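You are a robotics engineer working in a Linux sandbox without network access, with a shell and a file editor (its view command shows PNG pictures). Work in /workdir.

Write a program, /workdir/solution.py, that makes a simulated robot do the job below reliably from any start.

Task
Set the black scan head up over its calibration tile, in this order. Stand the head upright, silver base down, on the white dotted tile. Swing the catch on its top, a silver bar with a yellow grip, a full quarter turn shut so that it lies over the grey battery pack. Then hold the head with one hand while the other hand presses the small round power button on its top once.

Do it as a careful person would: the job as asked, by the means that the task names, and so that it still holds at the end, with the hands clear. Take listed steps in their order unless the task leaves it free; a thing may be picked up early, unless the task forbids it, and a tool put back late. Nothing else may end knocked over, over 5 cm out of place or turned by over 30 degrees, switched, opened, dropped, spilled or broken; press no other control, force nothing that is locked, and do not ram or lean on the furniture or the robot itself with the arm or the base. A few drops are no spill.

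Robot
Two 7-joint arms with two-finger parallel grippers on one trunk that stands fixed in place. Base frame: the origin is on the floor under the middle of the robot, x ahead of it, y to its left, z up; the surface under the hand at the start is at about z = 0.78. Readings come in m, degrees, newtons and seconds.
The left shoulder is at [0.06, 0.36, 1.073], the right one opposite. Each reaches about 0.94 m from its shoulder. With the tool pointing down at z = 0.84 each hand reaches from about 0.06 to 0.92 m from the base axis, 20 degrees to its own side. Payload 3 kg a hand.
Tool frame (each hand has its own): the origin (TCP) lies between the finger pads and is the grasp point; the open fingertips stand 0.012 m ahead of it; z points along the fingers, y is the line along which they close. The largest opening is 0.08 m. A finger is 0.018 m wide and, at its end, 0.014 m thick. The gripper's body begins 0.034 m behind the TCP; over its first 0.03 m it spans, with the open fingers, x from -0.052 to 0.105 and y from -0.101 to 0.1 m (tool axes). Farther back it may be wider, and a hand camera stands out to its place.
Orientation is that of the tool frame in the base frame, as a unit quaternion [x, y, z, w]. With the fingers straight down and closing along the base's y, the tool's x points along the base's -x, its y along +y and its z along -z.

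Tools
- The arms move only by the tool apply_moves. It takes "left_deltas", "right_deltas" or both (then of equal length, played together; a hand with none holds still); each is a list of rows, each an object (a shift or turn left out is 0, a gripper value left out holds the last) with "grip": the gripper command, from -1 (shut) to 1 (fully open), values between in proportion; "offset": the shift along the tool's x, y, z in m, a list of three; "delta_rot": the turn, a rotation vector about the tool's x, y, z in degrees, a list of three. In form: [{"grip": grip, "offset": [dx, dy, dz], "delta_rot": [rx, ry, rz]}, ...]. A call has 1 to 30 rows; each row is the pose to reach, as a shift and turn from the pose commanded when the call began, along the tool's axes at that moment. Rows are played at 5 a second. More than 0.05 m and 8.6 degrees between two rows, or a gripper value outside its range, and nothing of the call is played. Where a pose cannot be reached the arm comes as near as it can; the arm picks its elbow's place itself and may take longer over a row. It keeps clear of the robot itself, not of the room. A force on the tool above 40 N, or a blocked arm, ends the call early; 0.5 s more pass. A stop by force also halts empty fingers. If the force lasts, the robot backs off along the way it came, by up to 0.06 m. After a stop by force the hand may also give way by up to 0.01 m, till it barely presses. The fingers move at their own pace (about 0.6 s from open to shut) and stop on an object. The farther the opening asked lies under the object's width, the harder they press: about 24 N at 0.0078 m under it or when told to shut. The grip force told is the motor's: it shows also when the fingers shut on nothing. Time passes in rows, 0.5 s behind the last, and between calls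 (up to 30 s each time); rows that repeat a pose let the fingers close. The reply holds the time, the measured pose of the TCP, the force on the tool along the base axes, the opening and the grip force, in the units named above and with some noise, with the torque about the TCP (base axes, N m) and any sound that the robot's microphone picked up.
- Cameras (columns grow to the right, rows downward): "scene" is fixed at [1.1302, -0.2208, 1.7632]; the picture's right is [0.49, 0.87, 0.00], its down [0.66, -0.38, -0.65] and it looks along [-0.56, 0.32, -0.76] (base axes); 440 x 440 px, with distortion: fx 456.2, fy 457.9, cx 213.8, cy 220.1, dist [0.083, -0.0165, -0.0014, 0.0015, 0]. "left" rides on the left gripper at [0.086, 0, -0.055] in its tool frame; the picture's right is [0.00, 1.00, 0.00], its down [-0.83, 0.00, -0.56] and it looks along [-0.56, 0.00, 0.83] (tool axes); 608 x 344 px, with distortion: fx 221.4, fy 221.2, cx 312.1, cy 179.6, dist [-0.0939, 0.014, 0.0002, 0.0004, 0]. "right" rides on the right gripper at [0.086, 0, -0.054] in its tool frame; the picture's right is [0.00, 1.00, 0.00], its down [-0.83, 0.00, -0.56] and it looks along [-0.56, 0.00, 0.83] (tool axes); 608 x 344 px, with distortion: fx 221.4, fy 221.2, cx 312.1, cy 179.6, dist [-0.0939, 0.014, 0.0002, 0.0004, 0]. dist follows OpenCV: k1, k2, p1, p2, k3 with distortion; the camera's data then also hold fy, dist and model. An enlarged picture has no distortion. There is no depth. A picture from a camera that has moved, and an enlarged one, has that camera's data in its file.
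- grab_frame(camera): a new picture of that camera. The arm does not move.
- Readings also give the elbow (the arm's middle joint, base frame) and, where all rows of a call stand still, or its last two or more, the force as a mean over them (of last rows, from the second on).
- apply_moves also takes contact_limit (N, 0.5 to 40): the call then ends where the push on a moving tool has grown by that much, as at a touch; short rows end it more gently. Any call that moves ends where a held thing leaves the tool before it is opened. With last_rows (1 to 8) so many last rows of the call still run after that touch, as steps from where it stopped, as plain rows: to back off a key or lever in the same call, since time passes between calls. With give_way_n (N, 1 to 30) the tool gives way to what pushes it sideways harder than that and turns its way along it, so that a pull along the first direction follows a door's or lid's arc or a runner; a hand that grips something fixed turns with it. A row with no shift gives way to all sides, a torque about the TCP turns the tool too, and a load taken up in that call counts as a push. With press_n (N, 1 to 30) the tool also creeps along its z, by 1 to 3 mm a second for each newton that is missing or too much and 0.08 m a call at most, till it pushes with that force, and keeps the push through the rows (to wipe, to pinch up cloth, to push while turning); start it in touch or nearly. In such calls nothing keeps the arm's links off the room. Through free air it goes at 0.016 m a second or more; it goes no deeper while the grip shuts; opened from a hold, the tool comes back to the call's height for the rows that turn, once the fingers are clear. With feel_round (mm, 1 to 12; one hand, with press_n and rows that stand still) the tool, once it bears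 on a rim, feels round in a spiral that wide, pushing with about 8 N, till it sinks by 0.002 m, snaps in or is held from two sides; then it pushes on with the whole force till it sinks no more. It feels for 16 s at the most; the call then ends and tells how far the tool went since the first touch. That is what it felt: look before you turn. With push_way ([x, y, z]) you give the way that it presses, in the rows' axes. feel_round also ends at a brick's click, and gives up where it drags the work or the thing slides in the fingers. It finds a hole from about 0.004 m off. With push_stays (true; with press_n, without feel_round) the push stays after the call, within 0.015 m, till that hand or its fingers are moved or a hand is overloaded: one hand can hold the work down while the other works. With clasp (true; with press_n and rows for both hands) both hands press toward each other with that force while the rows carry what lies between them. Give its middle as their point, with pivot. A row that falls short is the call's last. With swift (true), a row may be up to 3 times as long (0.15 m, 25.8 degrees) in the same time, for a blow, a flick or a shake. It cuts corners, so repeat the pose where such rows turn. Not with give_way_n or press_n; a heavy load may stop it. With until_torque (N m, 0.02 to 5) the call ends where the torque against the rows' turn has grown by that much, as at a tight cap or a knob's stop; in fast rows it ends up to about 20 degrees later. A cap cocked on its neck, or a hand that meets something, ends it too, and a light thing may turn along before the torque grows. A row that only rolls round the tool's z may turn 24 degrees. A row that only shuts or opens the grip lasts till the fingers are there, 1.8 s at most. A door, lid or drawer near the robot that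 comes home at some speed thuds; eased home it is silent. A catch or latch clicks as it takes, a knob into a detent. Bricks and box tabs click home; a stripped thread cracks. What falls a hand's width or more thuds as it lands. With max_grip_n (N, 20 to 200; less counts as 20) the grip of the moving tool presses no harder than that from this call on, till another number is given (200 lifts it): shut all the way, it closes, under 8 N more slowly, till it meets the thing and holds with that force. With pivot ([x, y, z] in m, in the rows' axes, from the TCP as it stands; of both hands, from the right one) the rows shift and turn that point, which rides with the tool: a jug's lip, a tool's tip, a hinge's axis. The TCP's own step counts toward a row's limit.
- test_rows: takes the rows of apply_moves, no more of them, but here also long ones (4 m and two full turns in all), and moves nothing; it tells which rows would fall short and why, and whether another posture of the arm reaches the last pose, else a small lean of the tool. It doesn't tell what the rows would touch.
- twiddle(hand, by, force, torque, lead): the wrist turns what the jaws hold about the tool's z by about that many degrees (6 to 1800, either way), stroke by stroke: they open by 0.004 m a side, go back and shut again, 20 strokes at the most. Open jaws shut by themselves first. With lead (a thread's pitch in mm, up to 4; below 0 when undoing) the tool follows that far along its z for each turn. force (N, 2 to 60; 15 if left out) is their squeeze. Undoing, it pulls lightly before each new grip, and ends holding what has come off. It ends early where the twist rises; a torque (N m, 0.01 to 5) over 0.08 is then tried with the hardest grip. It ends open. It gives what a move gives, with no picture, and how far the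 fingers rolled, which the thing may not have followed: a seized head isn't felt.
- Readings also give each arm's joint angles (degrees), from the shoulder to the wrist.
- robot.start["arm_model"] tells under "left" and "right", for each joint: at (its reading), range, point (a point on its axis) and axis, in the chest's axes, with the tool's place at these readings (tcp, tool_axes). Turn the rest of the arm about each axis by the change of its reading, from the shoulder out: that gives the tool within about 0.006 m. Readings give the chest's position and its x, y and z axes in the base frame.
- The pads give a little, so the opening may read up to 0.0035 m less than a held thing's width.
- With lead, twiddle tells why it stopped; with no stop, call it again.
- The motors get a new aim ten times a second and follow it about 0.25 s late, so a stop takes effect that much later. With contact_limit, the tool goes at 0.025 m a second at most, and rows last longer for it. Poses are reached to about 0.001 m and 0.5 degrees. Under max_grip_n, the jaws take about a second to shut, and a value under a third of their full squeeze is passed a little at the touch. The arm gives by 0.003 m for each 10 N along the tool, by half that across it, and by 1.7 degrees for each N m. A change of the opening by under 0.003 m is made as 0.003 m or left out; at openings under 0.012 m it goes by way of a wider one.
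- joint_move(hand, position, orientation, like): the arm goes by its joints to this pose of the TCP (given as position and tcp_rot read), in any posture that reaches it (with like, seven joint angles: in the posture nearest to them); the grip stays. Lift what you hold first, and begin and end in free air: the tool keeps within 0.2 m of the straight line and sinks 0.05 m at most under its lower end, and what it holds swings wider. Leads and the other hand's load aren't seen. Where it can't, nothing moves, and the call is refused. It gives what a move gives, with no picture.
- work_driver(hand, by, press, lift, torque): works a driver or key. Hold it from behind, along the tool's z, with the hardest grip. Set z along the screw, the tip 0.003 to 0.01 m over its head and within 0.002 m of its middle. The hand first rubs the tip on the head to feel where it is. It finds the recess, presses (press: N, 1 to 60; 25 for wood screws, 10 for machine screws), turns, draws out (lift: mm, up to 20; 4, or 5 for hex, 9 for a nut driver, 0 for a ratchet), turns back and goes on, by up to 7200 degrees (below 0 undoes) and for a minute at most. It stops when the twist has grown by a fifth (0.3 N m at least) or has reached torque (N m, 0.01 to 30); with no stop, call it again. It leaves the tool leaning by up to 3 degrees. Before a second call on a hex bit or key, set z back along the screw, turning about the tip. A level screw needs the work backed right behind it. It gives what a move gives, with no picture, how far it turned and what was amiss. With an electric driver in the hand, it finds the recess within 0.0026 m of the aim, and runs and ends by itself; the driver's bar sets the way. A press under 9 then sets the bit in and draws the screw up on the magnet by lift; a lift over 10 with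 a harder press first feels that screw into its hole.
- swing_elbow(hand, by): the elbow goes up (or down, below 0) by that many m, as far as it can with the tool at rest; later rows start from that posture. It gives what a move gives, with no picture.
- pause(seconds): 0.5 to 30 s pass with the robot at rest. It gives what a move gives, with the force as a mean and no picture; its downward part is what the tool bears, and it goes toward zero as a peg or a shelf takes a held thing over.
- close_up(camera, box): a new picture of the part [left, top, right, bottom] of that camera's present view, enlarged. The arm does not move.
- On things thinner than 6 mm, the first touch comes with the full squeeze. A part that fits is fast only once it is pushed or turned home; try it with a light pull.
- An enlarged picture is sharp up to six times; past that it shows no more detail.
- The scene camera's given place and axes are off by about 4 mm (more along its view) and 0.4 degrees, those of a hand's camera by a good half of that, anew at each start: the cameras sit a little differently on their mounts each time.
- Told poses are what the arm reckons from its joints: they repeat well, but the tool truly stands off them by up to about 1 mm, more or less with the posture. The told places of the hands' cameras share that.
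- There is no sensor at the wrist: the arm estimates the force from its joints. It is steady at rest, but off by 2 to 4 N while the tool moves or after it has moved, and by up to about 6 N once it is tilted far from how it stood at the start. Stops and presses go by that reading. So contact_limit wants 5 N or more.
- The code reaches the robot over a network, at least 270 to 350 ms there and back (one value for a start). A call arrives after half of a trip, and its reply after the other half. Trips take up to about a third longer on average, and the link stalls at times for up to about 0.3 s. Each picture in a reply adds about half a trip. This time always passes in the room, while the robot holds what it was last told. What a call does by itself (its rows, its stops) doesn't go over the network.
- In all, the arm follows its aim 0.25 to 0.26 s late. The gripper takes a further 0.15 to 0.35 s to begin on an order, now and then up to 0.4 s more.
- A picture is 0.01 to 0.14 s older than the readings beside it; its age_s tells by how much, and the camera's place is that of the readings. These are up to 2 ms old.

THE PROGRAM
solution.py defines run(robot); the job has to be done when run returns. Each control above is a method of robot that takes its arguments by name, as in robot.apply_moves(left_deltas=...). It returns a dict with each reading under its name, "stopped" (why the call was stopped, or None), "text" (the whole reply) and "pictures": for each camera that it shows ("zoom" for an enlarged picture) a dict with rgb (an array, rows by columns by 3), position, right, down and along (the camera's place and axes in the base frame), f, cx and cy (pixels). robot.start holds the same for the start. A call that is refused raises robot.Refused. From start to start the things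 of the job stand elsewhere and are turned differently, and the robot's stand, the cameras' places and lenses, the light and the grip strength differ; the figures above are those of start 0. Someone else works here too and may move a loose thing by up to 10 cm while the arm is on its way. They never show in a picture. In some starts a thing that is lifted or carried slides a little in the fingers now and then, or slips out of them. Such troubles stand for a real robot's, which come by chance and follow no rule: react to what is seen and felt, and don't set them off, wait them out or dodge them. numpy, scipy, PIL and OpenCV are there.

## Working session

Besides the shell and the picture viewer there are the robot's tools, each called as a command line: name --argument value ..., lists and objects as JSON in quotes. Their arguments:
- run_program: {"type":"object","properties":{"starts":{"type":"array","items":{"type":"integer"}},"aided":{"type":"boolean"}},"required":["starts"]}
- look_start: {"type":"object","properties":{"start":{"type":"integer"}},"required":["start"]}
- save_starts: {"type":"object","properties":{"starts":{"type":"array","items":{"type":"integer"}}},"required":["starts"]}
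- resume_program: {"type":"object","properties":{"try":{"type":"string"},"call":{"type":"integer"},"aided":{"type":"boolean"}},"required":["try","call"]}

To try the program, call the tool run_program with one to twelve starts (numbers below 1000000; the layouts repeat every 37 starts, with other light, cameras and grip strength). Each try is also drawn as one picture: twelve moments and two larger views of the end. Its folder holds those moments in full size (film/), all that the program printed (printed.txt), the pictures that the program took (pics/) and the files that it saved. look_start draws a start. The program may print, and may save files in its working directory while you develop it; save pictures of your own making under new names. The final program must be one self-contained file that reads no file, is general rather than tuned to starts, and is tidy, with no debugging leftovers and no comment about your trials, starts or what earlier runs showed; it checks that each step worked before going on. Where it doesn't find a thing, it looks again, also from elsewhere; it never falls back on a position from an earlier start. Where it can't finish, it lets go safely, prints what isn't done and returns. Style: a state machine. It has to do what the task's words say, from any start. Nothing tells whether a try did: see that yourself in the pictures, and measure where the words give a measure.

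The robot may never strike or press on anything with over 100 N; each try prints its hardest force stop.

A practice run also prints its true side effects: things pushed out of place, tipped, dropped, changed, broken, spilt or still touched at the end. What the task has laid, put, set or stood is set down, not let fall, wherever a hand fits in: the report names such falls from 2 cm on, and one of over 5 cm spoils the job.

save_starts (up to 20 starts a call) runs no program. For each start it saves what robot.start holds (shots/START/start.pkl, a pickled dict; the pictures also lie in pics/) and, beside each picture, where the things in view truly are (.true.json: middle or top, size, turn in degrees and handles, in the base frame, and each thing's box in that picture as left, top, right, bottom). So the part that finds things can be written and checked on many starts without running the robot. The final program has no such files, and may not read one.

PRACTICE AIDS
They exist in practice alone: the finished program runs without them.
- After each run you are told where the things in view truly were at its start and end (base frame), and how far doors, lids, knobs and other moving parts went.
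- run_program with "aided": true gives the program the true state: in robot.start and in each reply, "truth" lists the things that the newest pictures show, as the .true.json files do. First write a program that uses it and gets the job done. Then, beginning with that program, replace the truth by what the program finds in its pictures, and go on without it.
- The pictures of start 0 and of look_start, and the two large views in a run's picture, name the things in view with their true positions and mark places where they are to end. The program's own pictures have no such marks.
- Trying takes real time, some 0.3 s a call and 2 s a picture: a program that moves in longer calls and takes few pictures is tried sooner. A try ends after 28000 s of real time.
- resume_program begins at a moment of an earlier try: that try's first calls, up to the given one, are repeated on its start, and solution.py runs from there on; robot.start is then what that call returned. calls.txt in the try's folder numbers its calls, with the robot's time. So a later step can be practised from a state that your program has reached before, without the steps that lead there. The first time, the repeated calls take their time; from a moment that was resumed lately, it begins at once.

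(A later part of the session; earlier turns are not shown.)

```bash
cat /tmp/bash_jobs.1000/c6c510b06911/stdout; grep "NOPLAN\|LOST\|False" /tmp/mc_new.txt
```

```text
1004 5 1.0 cddcdc True	1004 5 1.0 cdcdc True
1019 20 1.0 cdddc True	1019 20 1.0 cccddc True
1020 21 1.0 cdddc True	1020 21 1.0 cdc True
1039 3 1.0 dddddcdddcdc True	1039 3 1.0 cdc True
1076 3 1.0 ddddddcdc True	1076 3 1.0 cdc True
1094 21 1.0 cddc True	1094 21 1.0 ccddc True
1104 31 1.0 sddcdc True	1104 31 1.0 sdc True
1113 3 1.0 cdddddcdsdc True	1113 3 1.0 cdc True
1131 21 1.0 dc True	1131 21 1.0 cdc True
1133 23 1.0 cddc True	1133 23 1.0 cdc True
/tmp/mc_old.txt:1
/tmp/mc_new.txt:1
1058 22 NOPLAN
```

```bash
cd /workdir; for s in 19 8; do sed -n 14,200p runs/058_start$s/log.txt | grep -v "  tile \|recover" | cut -c1-130 | head -42; echo; done
```

```text
27   held True [ 51.5  -0.2 143.1] tilt 11.1 ('1,1,15 0.1', 11) 28.9
34 survey  t=52 real 63
45   head left None (11, 90.0)
47   head right ('d0.86', '-18,1,8 -2.1', 'tilt 0', 90.0, None) (11, 90.0)
47 carry_head ('left', 1.0) t=52 real 78
52   head left None (11, 90.0)
52   TROUBLE the head is not to be seen where it should be
54 survey  t=72 real 90
66   head left None (11, 90.0)
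67   head right ('d0.86', '-18,1,8 -2.3', 'tilt 0', 90.0, None) (11, 90.0)
67 carry_head ('left', 1.0) t=72 real 105
72   head left None (11, 90.0)
72   TROUBLE the head is not to be seen where it should be
74 survey  t=93 real 115
86   head left None (11, 90.0)
87   head right ('d0.86', '-9,-0,8 -2.7', 'tilt 0', 90.0, None) (11, 90.0)
87 carry_head ('left', 1.0) t=93 real 129
92   head left None (11, 90.0)
92   TROUBLE the head is not to be seen where it should be
94 survey  t=115 real 140
106   head left None (11, 90.0)
108   head right ('d0.86', '-19,1,8 -2.1', 'tilt 0', 90.0, None) (11, 90.0)
108 carry_head ('left', 1.0) t=115 real 154
113   head left None (11, 90.0)
113   TROUBLE the head is not to be seen where it should be
115 survey  t=136 real 164
127   head left None (11, 90.0)
128   head right ('d0.86', '-18,1,8 -2.1', 'tilt 0', 90.0, None) (11, 90.0)
128 carry_head ('left', 1.0) t=136 real 179
133   head left None (11, 90.0)
133   TROUBLE the head is not to be seen where it should be
135 survey  t=156 real 190
147   head left None (11, 90.0)
149   head right ('d0.86', '-18,1,8 -2.1', 'tilt 0', 90.0, None) (11, 90.0)
149 carry_head ('left', 1.0) t=156 real 204
154   head left ('d0.32', '11,-1,15 0.1', 'tilt 9', 86.0, True) (11, 90.0)
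154   TROUBLE the head stands elsewhere than it was thought to
156 carry_head ('left', 1.0) t=176 real 214
161   head left ('d0.33', '17,-2,17 0.4', 'tilt 11', 90.0, True) (11, 90.0)
163   head left ('d0.27', '18,-2,18 0.5', 'tilt 11', 88.0, True) (11, 90.0)
168   held True [  9.2   0.8 125.7] tilt 11.7 ('2,0,17 0.3', 12) 28.7
177   held True [9.900e+00 1.000e-01 1.286e+02] tilt 11.6 ('1,-0,16 0.3', 12) 28.7

31   held True [ 5.710e+01 -1.000e-01  1.365e+02] tilt 14.6 ('0,1,19 0.1', 14) 26.5
38 survey  t=55 real 69
51   head left None (16, 90.0)
55   head right None (16, 90.0)
57   head scene None (16, 90.0)
72   head left None (16, 90.0)
73   head right None (16, 90.0)
76   head scene None (16, 90.0)
91   head left None (16, 90.0)
95   head right None (16, 90.0)
97   head scene None (16, 90.0)
110   head left None (16, 90.0)
110   head right None (16, 90.0)
111   head scene None (16, 90.0)
126   head left None (16, 90.0)
128   head right ('d0.87', '-15,3,13 -5.1', 'tilt 0', 88.0, None) (16, 90.0)
128 carry_head ('left', 1.0) t=125 real 183
133   head left ('d0.32', '14,-3,22 -1.3', 'tilt 12', 78.0, True) (16, 90.0)
133   TROUBLE the head stands elsewhere than it was thought to
135 carry_head ('left', 1.0) t=151 real 195
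140   head left ('d0.32', '22,-6,26 -0.8', 'tilt 15', 90.0, True) (16, 90.0)
142   head left ('d0.26', '22,-8,26 -0.6', 'tilt 15', 90.0, True) (16, 90.0)
147   held True [  9.3   0.8 127.5] tilt 15.3 ('1,1,23 -0.1', 15) 26.0
157   held True [ 10.6   0.3 128.8] tilt 15.2 ('1,1,23 -0.6', 15) 26.6
159   held True [ 10.6   0.5 128.7] tilt 15.4 ('1,0,23 -0.9', 15) 26.0
163   held True [ 10.6   0.5 128.8] tilt 15.2 ('1,0,23 -0.8', 15) 25.5
171   head left ('d0.33', '-0,1,0 -0.3', 'tilt 0', 90.0, True) (0, 90.0)
172 shut_catch  t=203 real 255
176   head left ('d0.34', '2,1,0 -0.2', 'tilt 0', 90.0, True) (0, 90.0)
183   head left ('d0.34', '1,-1,0 0.3', 'tilt 0', 0.0, True) (0, -0.0)
184 press_button  t=226 real 274
189   head right ('d0.33', '0,1,0 0.3', 'tilt 0', 0.0, True) (0, -0.0)
191   head right ('d0.27', '1,1,0 0.1', 'tilt 0', 0.0, None) (0, -0.0)
205   head right ('d0.33', '1,1,0 0.2', 'tilt 0', 0.0, False) (0, 0.0)
206 END head-tile -0,5,16 47.0 tile-home 1,-4,-0 0.4 real 312
```

```bash
cd /workdir; ls; ls src dev; wc -l src/*; cat dev/build.sh
```

```text
dev
pics
runs
shots
solution.py
src
start0
dev:
base.py
build.sh
cat.py
ed.py
ex1.py
ex10.py
ex11.py
ex2.py
ex20.py
ex21.py
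ex22.py
ex23.py
ex24.py
ex25.py
ex26.py
ex27.py
ex28.py
ex29.py
ex3.py
ex30.py
ex31.py
ex32.py
ex33.py
ex4.py
ex5.py
ex6.py
ex7.py
ex8.py
ex9.py
fault.py
faults.sh
force_turn.py
hist.py
l0.png
lib.py
log.py
mc_lib.py
moves.py
ortho.py
plans.sh
raw.py
s0.png
s1.png
s2.png
sheet.py
sum.py
summ.py
t_251.py
t_bench.py
t_bench2.py
t_close.py
t_coarse.py
t_diag.py
t_dist.py
t_drags.py
t_fine.py
t_fing.py
t_fk.py
t_force.py
t_hang.py
t_heads.py
t_ik.py
t_l3.py
t_lit.py
t_mc.py
t_mn.py
t_over.py
t_plan.py
t_res.py
t_sh.py
t_speck.py
t_tile.py
t_why.py
t_wide.py
t_wide2.py
t_wide3.py
t_wide4.py
t_wide5.py
t_wide6.py
v.png
v1.png
v1.py
v2.py
v3.py

src:
a_base.py
b_vision.py
b_z_bench.py
c_arm.py
d_plan.py
e_hands.py
e_z_eyes.py
f_job.py
  152 src/a_base.py
  387 src/b_vision.py
   45 src/b_z_bench.py
  195 src/c_arm.py
  369 src/d_plan.py
   85 src/e_hands.py
   61 src/e_z_eyes.py
  447 src/f_job.py
 1741 total
cd /workdir; LC_ALL=C; cat $(ls src/*.py | sort) > /tmp/clean.py
if [ "$1" = log ]; then cat /tmp/clean.py dev/log.py > solution.py; else cp /tmp/clean.py solution.py; fi
python3 -c "import ast;ast.parse(open('/workdir/solution.py').read())"; wc -l solution.py
```

```bash
cd /workdir; cat src/a_base.py src/b_vision.py
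```

```text
"""Stand the scan head on its tile, shut the pack catch, hold the head and press its power button.

Lengths are in metres and angles in degrees; poses are 4 x 4 matrices in the base frame.

The head's frame lies under the middle of its foot, x toward the button end and z up. The tile's
frame lies under its middle. The last step needs both hands at the tile, so a tile that only one
hand reaches is first drawn closer and at the end slid home again with the head standing on it.
"""
from dataclasses import dataclass, field
from functools import cached_property
from itertools import islice

import cv2
import numpy as np
from scipy import ndimage
from scipy.spatial.distance import cdist
from scipy.spatial.transform import Rotation

MM = 0.001
BENCH_Z = 0.78
TILE_HEIGHT = 16 * MM
TILE_HALF = 50 * MM
FOOT_HALF = 30 * MM
BODY_WIDTH = 72 * MM
PIVOT = np.array([4, 0, 0]) * MM
BUTTON = np.array([51, 19, 144]) * MM
HANDS = ("left", "right")
WORK_AREA = (np.array([0.65, 0.2, BENCH_Z]), 0.78)


class Trouble(Exception):
    """A step did not work; the job goes on from what can be seen."""


def other_than(hand):
    return HANDS[1 - HANDS.index(hand)]


# ---------------------------------------------------------------- poses

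def pose(position=(0, 0, 0), rotation=np.eye(3)):
    matrix = np.eye(4)
    matrix[:3, :3], matrix[:3, 3] = rotation, position
    return matrix


def level(x=0.0, y=0.0, z=0.0, yaw=0.0):
    """An upright pose."""
    c, s = np.cos(np.radians(yaw)), np.sin(np.radians(yaw))
    return np.array([[c, -s, 0, x], [s, c, 0, y], [0, 0, 1, z], [0, 0, 0, 1.0]])


def turned(point, turn):
    """A turn about a point, given as a rotation vector."""
    return pose(point, Rotation.from_rotvec(turn, degrees=True).as_matrix()) @ pose(-point)


def tool(position, heading, pitch, camera_up):
    """A tool pose whose fingers point along `heading`, `pitch` below the level, jaws side by side."""
    z = unit(heading) * np.cos(np.radians(pitch)) - [0, 0, np.sin(np.radians(pitch))]
    y = unit(heading + (-90 if camera_up else 90))
    return pose(position, np.column_stack([np.cross(y, z), y, z]))


def unit(heading):
    return np.array([np.cos(np.radians(heading)), np.sin(np.radians(heading)), 0.0])


def wrap(angle, period=360):
    return (angle + period / 2) % period - period / 2


def bearing(vector):
    return np.degrees(np.arctan2(vector[1], vector[0]))


def yaw_of(frame):
    return bearing(frame[:3, 0])


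def tilt_of(frame):
    return np.degrees(np.arccos(np.clip(frame[2, 2], -1, 1)))


def apart(a, b):
    """The distance between two poses over the bench."""
    return float(np.linalg.norm(a[:2, 3] - b[:2, 3]))


def gaps_to_line(points, start, end):
    """The distances of points on the bench from the line between two poses."""
    offsets, line = points - start[:2, 3], end[:2, 3] - start[:2, 3]
    return np.linalg.norm(offsets - np.clip(offsets @ line / max(line @ line, 1e-9), 0, 1)[..., None] * line, axis=-1)


def gap_to_line(frame, start, end):
    return float(gaps_to_line(frame[:2, 3], start, end))


def moved(frame, shift):
    return pose(frame[:3, 3] + shift, frame[:3, :3])


def raised(frame, height):
    return moved(frame, [0, 0, height])


def at_height(frame, z):
    return raised(frame, z - frame[2, 3])


def placed(frame, points):
    return np.asarray(points) @ frame[:3, :3].T + frame[:3, 3]


def inverse(frame):
    return np.linalg.inv(frame)


def righted(head):
    """The pose of a leaning head once it is turned upright about the lowest point of its foot."""
    edge, upright = FOOT_HALF * unit(bearing(-head[2, :3])), level(yaw=yaw_of(head))
    return moved(upright, placed(head, edge) - placed(upright, edge))


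def glide(start, end, turn=None):
    """Upright poses along the straight line from start to end, turning by `turn` on the way."""
    turn = wrap(yaw_of(end) - yaw_of(start)) if turn is None else turn
    count = int(max(apart(start, end) / 0.06, abs(turn) / 20)) + 2
    return [level(*(start[:3, 3] * (1 - s) + end[:3, 3] * s), yaw_of(start) + turn * s)
            for s in np.linspace(0, 1, count)]


def in_steps(start, poses, step, turn_step):
    """The way from start through poses, cut into steps that are no longer than given."""
    steps = []
    for end in poses:
        shift = end[:3, 3] - start[:3, 3]
        turn = Rotation.from_matrix(start[:3, :3].T @ end[:3, :3]).as_rotvec()
        count = max(1, int(np.ceil(max(np.linalg.norm(shift) / step,
                                       np.degrees(np.linalg.norm(turn)) / turn_step))))
        shares = np.arange(1, count + 1)[:, None] / count
        turns = Rotation.from_rotvec(turn * shares).as_matrix()
        steps += map(pose, start[:3, 3] + shift * shares, start[:3, :3] @ turns)
        start = end
    return steps


def grid(*axes):
    """All combinations of the given coordinates in mm, as points in m."""
    return np.stack(np.meshgrid(*axes, indexing="ij"), -1).reshape(-1, len(axes)) * MM


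# ---------------------------------------------------------------- the look of the head and the tile

def rectangle_edges(x0, x1, y0, y1, z, bright_inside):
    """Points on a level rectangle (mm), each with the direction in which it gets darker."""
    xs, ys = np.arange(x0 + 2, x1 - 1, 2.0), np.arange(y0 + 2, y1 - 1, 2.0)
    sides = [(grid(xs, y0, z), -90), (grid(xs, y1, z), 90), (grid(x0, ys, z), 180), (grid(x1, ys, z), 0)]
    sign = 1 if bright_inside else -1
    return np.vstack([np.hstack([points, np.tile(sign * unit(out), (len(points), 1))])
                      for points, out in sides])


def line_edges(start, end, count):
    """Points on a level line (mm) that has its dark side on the left."""
    points = np.linspace([*start, 0], [*end, 0], count)
    return np.hstack([points * MM, np.tile(unit(bearing(points[-1] - points[0]) + 90), (count, 1))])


def circle_edges(x, y, z, radius, bright_inside, count):
    out = np.array([unit(angle) for angle in np.arange(count) * 360 / count])
    return np.hstack([(np.array([x, y, z]) + out * radius) * MM, out if bright_inside else -out])


TOP_CENTRE = np.array([10, 0, 140]) * MM
LABEL_CENTRE = np.array([-38.2, 0, 176]) * MM
LABEL_EDGES = rectangle_edges(-61.4, -15.0, -15.2, 15.2, 176, True)
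DISPLAY_EDGES = rectangle_edges(13.7, 70, -24.3, -2.6, 142.2, False)
HEAD_EDGES = np.vstack([LABEL_EDGES, DISPLAY_EDGES[DISPLAY_EDGES[:, 0] < 69 * MM],
                        circle_edges(5.2, 18, 142.5, 2.8, True, 8), circle_edges(5.2, 27, 142.5, 2.8, True, 8)])
HEAD_WHITE = grid(np.arange(-56, -19, 6), np.arange(-11, 12, 5.5), 176)
HEAD_DARK = np.vstack([grid(np.arange(-60, -14, 7), [-19.5, 19.5], 176), grid([-65, -11], [-12, 0, 12], 176),
                       grid(np.arange(20, 69, 8), [-30, 2, 32], 142), grid([22, 32, 66], [10, 18, 25], 142),
                       grid(np.arange(-66, -10, 9), [-32, 32], 140)])
HEAD_CYAN = grid(np.arange(19, 66, 3), [-15, -12], 142)
HEAD_YELLOW = grid([2, 6], [-2, 2], 197)
HEAD_BOXES = np.array([[[-30, -30, 0], [30, 30, 21]], [[-70, -52, 21], [78, 52, 60]],
                       [[-74, -36, 60], [74, 36, 141]], [[-68, -22, 141], [-5, 22, 175]]]) * MM
HEAD_HULL = np.array([[[-81, -54, 0], [84, 54, 66]], [[-74, -36, 66], [84, 36, 143]],
                      [[-68, -25, 143], [-3, 25, 181]], [[-16, -20, 143], [11, 7, 198]]]) * MM
CATCH_BOXES = np.array([[[-50, -5, 177], [7, 5, 181]], [[-19, -4.5, 181], [7, 4.5, 197]]]) * MM
DISPLAY = grid(np.arange(17, 68, 1.5), np.arange(-18, -8, 1.5), 142)

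TILE_DOTS = grid(np.arange(-36, 37, 12), np.arange(-23, 38, 12), 16)
TILE_RIM = rectangle_edges(-49.3, 49.3, -49.3, 49.3, 16, True)[::2]
TILE_EDGES = np.vstack([circle_edges(*dot / MM, 2.3, False, 4) for dot in TILE_DOTS])
TILE_LOOKALIKES = np.array([level(*(shift + [0, MM]), 0, yaw) @ level(0, -MM)
                            for shift in grid(*[np.arange(-24, 25, 12)] * 2) for yaw in range(0, 360, 90)])

PAD_PLANE = pose((9 * MM, 0, 0), np.roll(np.eye(3), 1, 0))
PAD_OUTLINE = np.vstack([line_edges((40.5, -14.3), (47, -7.5), 10), line_edges((49.4, -4.5), (49.4, 7), 12),
                         line_edges((47, 8.6), (41, 8.6), 5)])
PAD_EDGES = np.vstack([PAD_OUTLINE, PAD_OUTLINE * [-1, 1, 1, -1, 1, 1]])


def catch_frame(head, angle):
    """The frame of the catch, which lies along -x when shut (0) and along -y when open (90)."""
    return head @ level(*PIVOT, angle)


def tile_picture(cell, blur):
    """The tile seen from above on a greyer ground, rows along y."""
    y, x = np.mgrid[-72:72.1:0.5, -72:72.1:0.5]
    picture = np.where(np.maximum(abs(x), abs(y)) < 49.5, 1.0, 0.7)
    for dot in TILE_DOTS / MM:
        picture[np.hypot(x - dot[0], y - dot[1]) < 2.3] = 0.15
    picture[(abs(x) < 38) & (abs(y + 39.5) < 2.5)] = 0.65
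    picture = ndimage.gaussian_filter(picture, blur / MM / 0.5)
    every = round(cell / MM / 0.5)
    first = (len(picture) // 2) % every
    return picture[first::every, first::every].astype(np.float32)


def hidden(points, eye, frame, boxes):
    """Which points the boxes (corners in the given frame) hide from the eye."""
    start = placed(inverse(frame), points)[:, None]
    ray = placed(inverse(frame), eye) - start + 1e-9
    first, second = (boxes[:, 0] - start) / ray, (boxes[:, 1] - start) / ray
    enter, leave = np.minimum(first, second).max(-1), np.maximum(first, second).min(-1)
    return ((leave > np.maximum(enter, 0)) & (enter < 1)).any(-1)


# ---------------------------------------------------------------- pictures

class View:
    """A picture with its camera, which truly stands `shift` away from its told place."""

    def __init__(self, picture, shift=0.0):
        self.data, self.shift = picture, shift
        self.eye = np.asarray(picture["position"], float) + shift
        self.axes = np.array([picture["right"], picture["down"], picture["along"]], float)
        self.rgb = picture["rgb"].astype(np.float32)
        self.grey = self.rgb.mean(-1)
        self.height, self.width = self.grey.shape

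    def project(self, points):
        """Columns and rows of base-frame points; far outside for points that are out of sight."""
        local = (points - self.eye) @ self.axes.T
        depth = np.maximum(local[..., 2], 1e-3)
        x, y = local[..., 0] / depth, local[..., 1] / depth
        r2 = x * x + y * y
        k1, k2, p1, p2, k3 = self.data.get("dist", np.zeros(5))
        bend = np.minimum(r2, 4.0)
        scale = 1 + bend * (k1 + bend * (k2 + bend * k3))
        x, y = (x * scale + 2 * p1 * x * y + p2 * (bend + 2 * x * x),
                y * scale + 2 * p2 * x * y + p1 * (bend + 2 * y * y))
        pixels = np.stack([self.data["cx"] + self.data["f"] * x,
                           self.data["cy"] + self.data.get("fy", self.data["f"]) * y], -1) - 0.5
        return np.where((r2 < 4)[..., None] & (local[..., 2:] > 1e-3), pixels, -1e4)

    def shows(self, points, border=1):
        pixels = self.project(points)
        return ((pixels >= border) & (pixels < np.array([self.width, self.height]) - 1 - border)).all(-1)

    def sample(self, image, points):
        """The image's values at an array of rows of points; NaN outside the picture."""
        return cv2.remap(image, self.project(points).astype(np.float32), None, cv2.INTER_LINEAR,
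                         borderValue=(np.nan,) * 4)

    def grain(self, point):
        """How many metres a pixel covers at a point."""
        return max((point - self.eye) @ self.axes[2], 0.02) / self.data["f"]

    def distance(self, frame):
        return float(np.linalg.norm(frame[:3, 3] - self.eye))

    def box(self, point, radius):
        """The part of the picture round a point, or None if the point is out of sight."""
        if not self.shows(point, 3):
            return None
        half = max(radius / self.grain(point), self.height / 12) * np.array([self.width / self.height, 1])
        size = np.array([self.width, self.height])
        half = np.minimum(half, size / 2)
        middle = np.clip(self.project(point), half, size - half)
        return [int(round(v)) for v in (*(middle - half), *(middle + half))]


def plane(centre, radius, cell, z):
    """A level square of points, rows along y."""
    steps = np.arange(-round(radius / cell), round(radius / cell) + 1) * cell
    x, y = np.meshgrid(centre[0] + steps, centre[1] + steps)
    return np.stack([x, y, np.full_like(x, z)], -1)


def peaks(score, spacing, count):
    """Row and column of the highest local maxima."""
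    rows, columns = np.nonzero((score == ndimage.maximum_filter(score, spacing)) & (score > 0))
    return [(rows[i], columns[i]) for i in np.argsort(-score[rows, columns])[:count]]


def guess_heads(view, centre, radius, z):
    """Likely poses of a head whose foot stands at height z, as (score, pose), the best first."""
    cell = 3 * MM
    points = plane(centre, radius, cell, z + LABEL_CENTRE[2])
    smooth = cv2.GaussianBlur(view.rgb, (0, 0), max(0.5, 0.8 * MM / view.grain(points.mean((0, 1)))))
    light = np.log(smooth.mean(-1) + 10)
    flat = view.sample(light, points)
    flat[np.isnan(flat)] = light.mean()
    spots = cv2.GaussianBlur(flat, (0, 0), 3) - cv2.GaussianBlur(flat, (0, 0), 7)
    turns = np.array([level(yaw=yaw)[:3, :3] for yaw in range(0, 360, 6)])
    shifts = grid([-3, 0, 3], [-3, 0, 3], 0)
    parts = [HEAD_WHITE, HEAD_DARK, HEAD_CYAN, HEAD_YELLOW]
    offsets = np.einsum("tij,pj->tpi", turns, np.vstack(parts) - LABEL_CENTRE)
    offsets = (offsets[:, None] + shifts[None, :, None]).reshape(len(turns) * len(shifts), -1, 3)
    guesses = []
    for row, column in peaks(spots, 9, 25):
        colours = view.sample(smooth, points[row, column] + offsets) + 10
        white, dark, cyan, yellow = np.split(colours, np.cumsum([len(part) for part in parts[:-1]]), 1)
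        paper = np.nan_to_num(white, nan=10).mean(1)[:, None]
        dark, cyan, yellow = (np.nan_to_num(part / paper, nan=0.6) for part in (dark, cyan, yellow))
        evenness = np.nan_to_num(white / paper).mean(-1).std(1)
        score = (1 - np.minimum(dark.mean(-1), 1.2).mean(1) - evenness
                 + np.clip(2 * (cyan[..., 1:].min(-1) - cyan[..., 0]).mean(1), -0.1, 0.3)
                 + np.clip(0.5 * (yellow[..., :2].min(-1) - yellow[..., 2]).mean(1), -0.1, 0.2))
        best = np.argmax(score)
        turn, shift = turns[best // len(shifts)], shifts[best % len(shifts)]
        guesses.append((score[best], pose(points[row, column] + shift - turn @ LABEL_CENTRE, turn)))
    return sorted(guesses, key=lambda guess: -guess[0])


def guess_tiles(view, centre, radius, fine):
    """Likely poses of the tile, as (score, pose), the best first. A fine search needs a close-up."""
    cell, blur, half, turns = ((1.5 * MM, 1.2 * MM, 33, np.arange(0, 360, 4)) if fine else
                               (3 * MM, 2.4 * MM, 20, np.arange(0, 360, 10)))
    points = plane(centre, radius + half * cell, cell, BENCH_Z + TILE_HEIGHT)
    smooth = cv2.GaussianBlur(view.grey, (0, 0), max(0.4, 0.5 * cell / view.grain(points.mean((0, 1)))))
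    flat = view.sample(smooth, points)
    flat[np.isnan(flat)] = smooth.mean()
    model = tile_picture(cell, blur)

    def detail(image):
        return image / (cv2.GaussianBlur(image, (0, 0), 6) + 1e-3) if fine else image

    middle = len(model) // 2
    window = slice(middle - half, middle + half + 1)
    flat = detail(flat)
    scores = np.array([cv2.matchTemplate(
        flat + np.indices(flat.shape).sum(0).astype(np.float32) % 2 * 0.01 * flat.mean(),
        cv2.warpAffine(detail(model), cv2.getRotationMatrix2D((middle, middle), -float(turn), 1), model.shape,
                       borderMode=cv2.BORDER_REPLICATE)[window, window], cv2.TM_CCOEFF_NORMED)
        for turn in turns])
    best = scores.max(0)
    return [(best[row, column], level(*points[row + half, column + half, :2], BENCH_Z,
                                      turns[np.argmax(scores[:, row, column])]))
            for row, column in peaks(best, 21, 6)]


def nudge(values):
    """A small change of pose: three shifts and a rotation vector in radians."""
    return pose(values[:3], Rotation.from_rotvec(values[3:]).as_matrix())


def fit_edges(view, edges, frame, freedom, widths):
    """Move a model so that its edges lie on the picture's.

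    `freedom` tells how far the six parts of the pose may be expected to be off; the edges are
    sought within each of `widths` in turn. Gives the pose and how far each edge stays off.
    """
    points, normals = edges[:, :3], edges[:, 3:]
    grain = view.grain(placed(frame, points.mean(0)))
    change = np.zeros(6)

    def pixels(values, shift=0.0):
        return view.project(placed(frame @ nudge(values), points + shift))

    for width in widths:
        width = max(width, 3 * grain)
        smooth = cv2.GaussianBlur(view.grey, (0, 0), max(0.7, width / 6 / grain))
        offsets = np.linspace(-width, width, 25)
        profiles = view.sample(smooth, placed(frame @ nudge(change),
                                              points[:, None] + normals[:, None] * offsets[:, None]))
        fall = np.nan_to_num((profiles[:, :-2] - profiles[:, 2:]) / (profiles.mean(1, keepdims=True) + 10))
        top = fall.max(1, keepdims=True)
        steep = np.maximum(fall - 0.6 * top, 1e-9)
        strength = np.clip(top[:, 0] / 0.08, 0, 1)
        seen = pixels(change, normals * (steep @ offsets[1:-1] / steep.sum(1))[:, None])
        along = pixels(change, np.cross(normals, [0, 0, MM])) - pixels(change)
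        across = along[:, ::-1] * [1, -1] / (np.linalg.norm(along, axis=1, keepdims=True) + 1e-9)

        def errors(values):
            return ((pixels(values) - seen) * across).sum(1) * grain

        for scale in (width, width / 2, width / 4):
            error = errors(change)
            slope = np.column_stack([(errors(change + step) - error) * 1e3 for step in np.diag(freedom) * 1e-3])
            weight = strength / (1 + (error / scale) ** 2) ** 2 / (4 * grain) ** 2
            change = change - freedom * np.linalg.solve(slope.T * weight @ slope + np.eye(6),
                                                        slope.T * weight @ error + change / freedom)
    return frame @ nudge(change), np.where(strength > 0.3, abs(errors(change)), np.inf)


CLOSE = 0.45
LEANING = 6
FLAT = np.array([0.02, 0.02, 1e-5, 1e-5, 1e-5, 0.2])
UPRIGHT = np.array([0.02, 0.02, 0.005, 1e-5, 1e-5, 0.2])
SHIFTED = np.array([0.01, 0.01, 0.01, 1e-5, 1e-5, 1e-5])
FREE = np.array([0.02, 0.02, 0.02, 0.2, 0.2, 0.2])
SHIFTS = np.array([level(*(LABEL_CENTRE + [x, y, 0]), turn / MM) @ pose(-LABEL_CENTRE)
                   for x, y, turn in grid(*[np.arange(-9, 9.1, 1.5)] * 3)])
LEANS = np.array([turned(LABEL_CENTRE, [x, y, 0]) for x in np.arange(-21, 22, 3) for y in np.arange(-21, 22, 3)])
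TWISTS = [turned(TOP_CENTRE, [x, 0, z]) for z in (0, -4, 4, -9, 9) for x in (0, -4, 4)]
SWINGS = np.array([turned(TOP_CENTRE, [0, y, 0]) for y in range(-28, 25, 4)])
SLIPS = np.vstack([pose(shift) @ SWINGS for shift in grid(np.arange(-70, 13, 2), 0, np.arange(-36, 9, 2))])


def in_sight(view, points, head, angle):
    """Which of the points on the head's top are in the picture, with neither pack nor catch before them."""
    points = placed(head, points + [0, 0, 0.5 * MM])
    fat = np.array([[-1.5, -1.5, 0], [1.5, 1.5, 0]]) * MM
    return (view.shows(points, 3) & ~hidden(points, view.eye, head, HEAD_BOXES + fat)
            & ~hidden(points, view.eye, catch_frame(head, angle), CATCH_BOXES + fat))


def stood_at(view, head, z):
    """The head moved along the line of sight to its label until its foot is at height z."""
    line = placed(head, LABEL_CENTRE) - view.eye
    return moved(head, line * (z - head[2, 3]) / line[2])


def contrasts(view, edges, trials):
    """How well the picture shows a model's edges at each of many poses."""
    sides = np.vstack([edges[:, :3] - 1.5 * MM * edges[:, 3:], edges[:, :3] + 1.5 * MM * edges[:, 3:]])
    light = view.sample(view.grey, sides @ trials[:, :3, :3].transpose(0, 2, 1) + trials[:, None, :3, 3])
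    bright, dark = np.split(light, 2, 1)
    return np.nan_to_num((bright - dark) / (bright + dark + 20))


def sharpest(view, trials, angle):
    """Of many like poses of the head, the one whose edges show the most contrast, as (contrast, pose)."""
    edges = HEAD_EDGES[in_sight(view, HEAD_EDGES[:, :3], trials[len(trials) // 2], angle)]
    if len(edges) < 40:
        return 0.0, trials[len(trials) // 2]
    contrast = contrasts(view, edges, trials).mean(1) - 0.3 * (1 - trials[:, 2, 2])
    return contrast.max(), trials[contrast.argmax()]


def fit_head(view, guess, angle, freedom):
    """The head's pose at a close guess, and the share of its label's rim that bears it out."""
    visible = in_sight(view, HEAD_EDGES[:, :3], guess, angle)
    on_label = (np.arange(len(HEAD_EDGES)) < len(LABEL_EDGES))[visible]
    if on_label.sum() < 0.6 * len(LABEL_EDGES):
        return guess, 0.0
    head, misses = fit_edges(view, HEAD_EDGES[visible], guess, freedom, (2.5 * MM, 1.5 * MM, 1.5 * MM))
    return head, np.mean(misses[on_label] < 1.5 * MM)


def best_of(trials):
    return max(trials, key=lambda trial: trial[0])[1]


def standing_head(view, guess, angle, heights):
    """The pose of a head that stands at one of the heights or leans, with its share as above."""
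    guess = level(*guess[:3, 3], yaw_of(guess)) if tilt_of(guess) < LEANING else guess
    upright = best_of(sharpest(view, stood_at(view, guess, z) @ SHIFTS, angle) for z in heights)
    if view.distance(upright) < CLOSE:
        leaning = best_of(sharpest(view, stood_at(view, upright, upright[2, 3] + rise) @ LEANS, angle)
                          for rise in np.arange(-12, 13, 4) * MM)
        leaning, share = fit_head(view, sharpest(view, leaning @ SHIFTS, angle)[1], angle, FREE)
        if tilt_of(leaning) >= LEANING and share > 0.7:
            return leaning, share
    head, share = fit_head(view, level(*upright[:3, 3], yaw_of(upright)), angle, UPRIGHT)
    return at_height(head, upright[2, 3]), share


def held_head(view, guess, angle):
    """The pose of the head in the fingers, between which it may have slipped, swung or twisted; or None."""
    near = np.vstack([stood_at(view, guess, guess[2, 3] + rise) @ SHIFTS for rise in np.arange(-16, 5, 4) * MM])
    fits = []
    for trials in [near] + [guess @ twist @ SLIPS for twist in TWISTS]:
        head = trials[contrasts(view, HEAD_EDGES[::2], trials).mean(1).argmax()]
        edges = HEAD_EDGES[in_sight(view, HEAD_EDGES[:, :3], head, angle)]
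        if len(edges) < 40:
            continue
        for _ in range(2):
            head, misses = fit_edges(view, edges, head, FREE, (2.5 * MM, 1.5 * MM, 1.5 * MM))
        share = np.mean(misses < MM)
        if share > 0.7:
            fits.append((contrasts(view, HEAD_EDGES, head[None]).mean(), head))
        if share > 0.92:
            break
    return best_of(fits) if fits else None


def fit_tile(view, guess):
    """The tile's pose near a guess, and the share of its dots that the picture bears out.

    The dots fit as well when they are shifted or turned onto each other; the rim decides.
    """
    edges = np.vstack([TILE_EDGES, TILE_RIM])
    trials = fit_edges(view, TILE_EDGES, guess, FLAT, (3 * MM, 2 * MM))[0] @ TILE_LOOKALIKES
    best = trials[np.clip(contrasts(view, edges, trials), -0.1, 0.1).mean(1).argmax()]
    tile, misses = fit_edges(view, edges, best, FLAT, (2 * MM,))
    return tile, np.mean(misses[:len(TILE_EDGES)] < 1.1 * MM)


def mount_error(view, hand):
    """How far a hand's camera sits off its told place, in its own axes, from the open fingers' dark pads."""
    trials = hand @ PAD_PLANE @ np.array([pose(shift) for shift in grid(*[np.arange(-8, 8.1, 1)] * 3)])
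    best = trials[contrasts(view, PAD_EDGES, trials).mean(1).argmax()]
    pads, misses = fit_edges(view, PAD_EDGES, best, SHIFTED, (2 * MM, 1.5 * MM))
    return view.axes @ (hand @ PAD_PLANE - pads)[:3, 3] if np.mean(misses < 0.5 * MM) > 0.7 else np.zeros(3)


def catch_angle(view, head, known):
    """How far the catch stands open, from the outline of its yellow grip; None if that is not seen.

    A flat view tells too little to change what is known.
    """
    points = placed(head, plane(PIVOT, 45 * MM, MM, 180 * MM))
    colours = np.nan_to_num(view.sample(view.rgb, points)) + 20
    yellow = np.clip(colours[..., :2].min(-1) / colours[..., 2] - 1.3, 0, 0.5)
    angles = np.arange(-6, 97, 2)
    scores = [cv2.matchTemplate(yellow, hidden(points[2:-2, 2:-2].reshape(-1, 3), view.eye, catch_frame(head, angle),
                                               CATCH_BOXES[1:]).reshape(len(points) - 4, -1).astype(np.float32),
                                cv2.TM_CCOEFF_NORMED).max() for angle in angles]
    if max(scores) < 0.55:
        return None
    line = view.eye - points.mean((0, 1))
    return float(np.clip(angles[np.argmax(scores)], 0, 90)) if line[2] > 0.55 * np.linalg.norm(line) else known


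def display_lit(view, head, angle):
    """Whether the head's display shows text; None if it is out of sight."""
    points = DISPLAY[in_sight(view, DISPLAY, head, angle)]
    if len(points) < 0.3 * len(DISPLAY):
        return None
    colours = view.sample(view.rgb, placed(head, points)[None])[0]
    return bool(np.percentile(colours[:, 1:].min(-1) - colours[:, 0], 90) > 18)
```

```bash
cd /workdir; cat src/b_z_bench.py src/e_hands.py src/e_z_eyes.py
```

```text
class Bench:
    """A map of where the bench top is bare, from the hands' views; the scene's fills in round the head."""
    CELL = 0.01

    def __init__(self, views, head, tile):
        points = plane(WORK_AREA[0], 0.9, self.CELL, BENCH_Z)
        to_head, to_tile = (np.linalg.norm(points[..., :2] - frame[:2, 3], axis=-1) for frame in (head, tile))
        votes, shaded = np.zeros(to_head.shape), to_tile < 0.095
        for camera, view in views:
            colours = np.log(view.sample(cv2.medianBlur(view.rgb, 3), points) + 10)
            behind = hidden(points.reshape(-1, 3), view.eye, head, HEAD_HULL + [[-0.025], [0.025]])
            behind = behind.reshape(votes.shape)
            seen = ~np.isnan(colours[..., 0]) & (to_tile > 0.095) & ~behind
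            near = seen & (np.minimum(to_head, to_tile) < 0.2)
            if near.sum() < 100:
                continue
            light = np.nan_to_num(colours.mean(-1))
            usual = np.median(colours[near & (light >= np.median(light[near]))], axis=0)
            tint = abs(colours - usual - (light - usual.mean())[..., None]).max(-1)
            streak = light - ndimage.median_filter(light, 7) > 0.18
            bare = ((light - usual.mean() > -0.7) & (ndimage.morphological_gradient(light, 3) < 0.6)
                    & ~ndimage.binary_dilation(seen & (streak | (tint > 0.1))))
            votes += seen * np.where(bare, 1, -0.6) * (1 if camera in HANDS else 0.1 * (to_head < 0.3))
            shaded |= behind & (camera in HANDS)
        bare = ndimage.median_filter((votes > 0) | ((votes == 0) & shaded), 3)
        blots = ndimage.label(~bare)[0]
        shadow_specks = (np.bincount(blots.ravel())[blots] <= 12) & (to_head < 0.17)
        bare |= shadow_specks
        enclosed = ndimage.distance_transform_edt(ndimage.distance_transform_edt(~bare) < 7) > 8
        self.not_bare, self.things = points[~bare][:, :2], points[~bare & enclosed][:, :2]

    @staticmethod
    def misses(cells, start, end, radius):
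        """Whether a disc misses the cells all the way, or comes no nearer to them than where it starts."""
        at_start = gaps_to_line(cells, start, start).min(initial=1) - Bench.CELL / 2
        return bool(gaps_to_line(cells, start, end).min(initial=1) > min(radius, max(at_start, radius / 2)))

    def is_bare(self, start, end, radius):
        return self.misses(self.not_bare, start, end, radius)

    def is_free(self, start, end, radius):
        """Like is_bare, but the disc may pass beyond the bench's edge."""
        return self.misses(self.things, start, end, radius)

# ---------------------------------------------------------------- moving the hands

class Hands:
    """Moves the hands, and keeps what they were last told and what they last read."""

    def __init__(self, robot):
        self.robot, self.reply = robot, robot.start
        self.aim = {hand: self.pose(hand) for hand in HANDS}
        self.clicks = 0

    def read(self, hand, name):
        return self.reply[f"{hand}_{name}"]

    def pose(self, hand):
        return pose(self.read(hand, "position"), Rotation.from_quat(self.read(hand, "tcp_rot")).as_matrix())

    def holds_body(self, hand):
        return abs(self.read(hand, "opening") - BODY_WIDTH) < 5 * MM and self.read(hand, "grip_force") > 8

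    def is_aloft(self, hand):
        return self.pose(hand)[2, 3] > ALOFT_Z - 0.04

    def rows(self, hand, poses):
        """Rows for the poses, whose turns go on growing beyond a half turn."""
        rows, turn = [], np.zeros(3)
        for change in inverse(self.aim[hand]) @ np.array(poses):
            last, turn = turn, Rotation.from_matrix(change[:3, :3]).as_rotvec(degrees=True)
            if np.linalg.norm(turn - last) > 180:
                turn *= 1 - 360 / np.linalg.norm(turn)
            rows.append({"offset": change[:3, 3].tolist(), "delta_rot": turn.tolist()})
        return rows

    def play(self, hand, steps, grip=None, **options):
        """Play poses as rows; tells whether a touch or the like stopped them."""
        for first in range(0, len(steps), 30):
            part = steps[first:first + 30]
            rows = [row if grip is None else {**row, "grip": grip} for row in self.rows(hand, part)]
            self.reply = self.robot.apply_moves(**{f"{hand}_deltas": rows}, **options)
            self.clicks += sum(line.startswith("heard") and "click" in line for line in self.reply["text"].splitlines())
            stopped = bool(self.reply["stopped"])
            astray = stopped or "press_n" in options or "out of reach" in self.reply["text"]
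            self.aim[hand] = self.pose(hand) if astray else part[-1]
            if stopped:
                return True
        return False

    def feel(self, hand, poses, speed=0.2, **options):
        """Go through the poses; tells whether the hand was stopped on the way."""
        return self.play(hand, in_steps(self.aim[hand], poses, speed / 5, min(8, 70 * speed)), **options)

    def go(self, hand, poses, speed=0.2, **options):
        """Go through the poses, which must succeed."""
        if self.feel(hand, poses, speed, **options):
            raise Trouble(f"the {hand} hand was stopped: {self.reply['stopped']}")
        if np.linalg.norm(self.pose(hand)[:3, 3] - poses[-1][:3, 3]) > 0.015:
            self.aim[hand] = self.pose(hand)
            raise Trouble(f"the {hand} hand fell short")

    def edge_up(self, hand, frame):
        """Go the last bit to a pose slowly, ready to stop at a touch."""
        if self.feel(hand, [frame], contact_limit=8) and np.linalg.norm(self.aim[hand][:3, 3] - frame[:3, 3]) > 4 * MM:
            raise Trouble(f"the {hand} hand met something on its way")

    def test(self, hand, poses):
        verdict = self.robot.test_rows(**{f"{hand}_deltas": self.rows(hand, poses[:30])})["text"]
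        if "every row is in reach" not in verdict:
            raise Trouble(f"the {hand} arm cannot go that way: {verdict}")

    def grip(self, hand, value, **options):
        self.play(hand, [self.aim[hand]] * 2, value, **options)
        return self.read(hand, "opening")

    def swing(self, hand, frame, posture):
        """Go by the joints, which is safe only high above the bench."""
        if not self.is_aloft(hand):
            raise Trouble(f"the {hand} hand is too low to swing")
        try:
            self.reply = self.robot.joint_move(hand=hand, position=frame[:3, 3].tolist(), like=posture.tolist(),
                                               orientation=Rotation.from_matrix(frame[:3, :3]).as_quat().tolist())
        except self.robot.Refused as refusal:
            raise Trouble(f"the {hand} arm cannot swing there: {refusal}")
        self.aim[hand] = self.pose(hand)
        if self.reply["stopped"]:
            raise Trouble(f"the {hand} arm was stopped: {self.reply['stopped']}")

# ---------------------------------------------------------------- looking

@dataclass
class Sighting:
    """A thing's pose and how far off the camera was; for the head, also its catch and its display."""
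    pose: np.ndarray
    distance: float
    angle: float = None
    lit: bool = None


class Eyes:
    """Finds the head and the tile in the cameras' pictures."""

    def __init__(self, robot, hands):
        self.robot = robot
        self.errors = {hand: mount_error(View(robot.start["pictures"][hand]), hands.pose(hand)) for hand in HANDS}

    def view(self, camera, reply=None):
        """A new picture, or the one in a reply."""
        picture = (reply or self.robot.grab_frame(camera=camera))["pictures"][camera]
        return View(picture, self.errors.get(camera, np.zeros(3)) @ View(picture).axes)

    def closer(self, camera, view, point, radius):
        """A view that is fine enough round the point, or None if that is out of sight."""
        box = view.box(point, radius)
        if box is None:
            return None
        if view.grain(point) < 1.1 * MM:
            return view
        return View(self.robot.close_up(camera=camera, box=box)["pictures"]["zoom"], view.shift)

    def head(self, camera, view, area, expected, angle, heights=(BENCH_Z, BENCH_Z + TILE_HEIGHT)):
        """Look for the head where it is expected, if anywhere, and then in an area (centre, radius)."""
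        guesses = [guess for score, guess in guess_heads(view, *area, np.mean(heights))[:3] if score > 0.45]
        for guess in guesses if expected is None else [expected, *guesses]:
            close = self.closer(camera, view, placed(guess, [0, 0, 0.15]), 0.11)
            for _ in range(2 if close else 0):
                guess, share = standing_head(close, guess, angle, heights)
                seen = catch_angle(close, guess, angle) if share > 0.3 else None
                if seen is None:
                    break
                if share > 0.85:
                    return Sighting(guess, close.distance(guess), seen, display_lit(close, guess, seen))
                angle = seen
        return None

    def tile(self, camera, view, area, expected):
        """Look for the tile in an area, and then where it is expected, if anywhere."""
        guesses = [guess for score, guess in guess_tiles(view, *area, False)[:2] if score > 0.5]
        if expected is not None and all(apart(expected, guess) > 0.02 for guess in guesses):
            guesses.append(expected)
        for guess in guesses:
            close = self.closer(camera, view, placed(guess, [0, 0, TILE_HEIGHT]), 0.1)
            fine = close and guess_tiles(close, guess[:3, 3], 0.025, True)
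            if fine:
                tile, share = fit_tile(close, fine[0][1])
                if share > 0.7:
                    return Sighting(tile, close.distance(tile))
        return None
```

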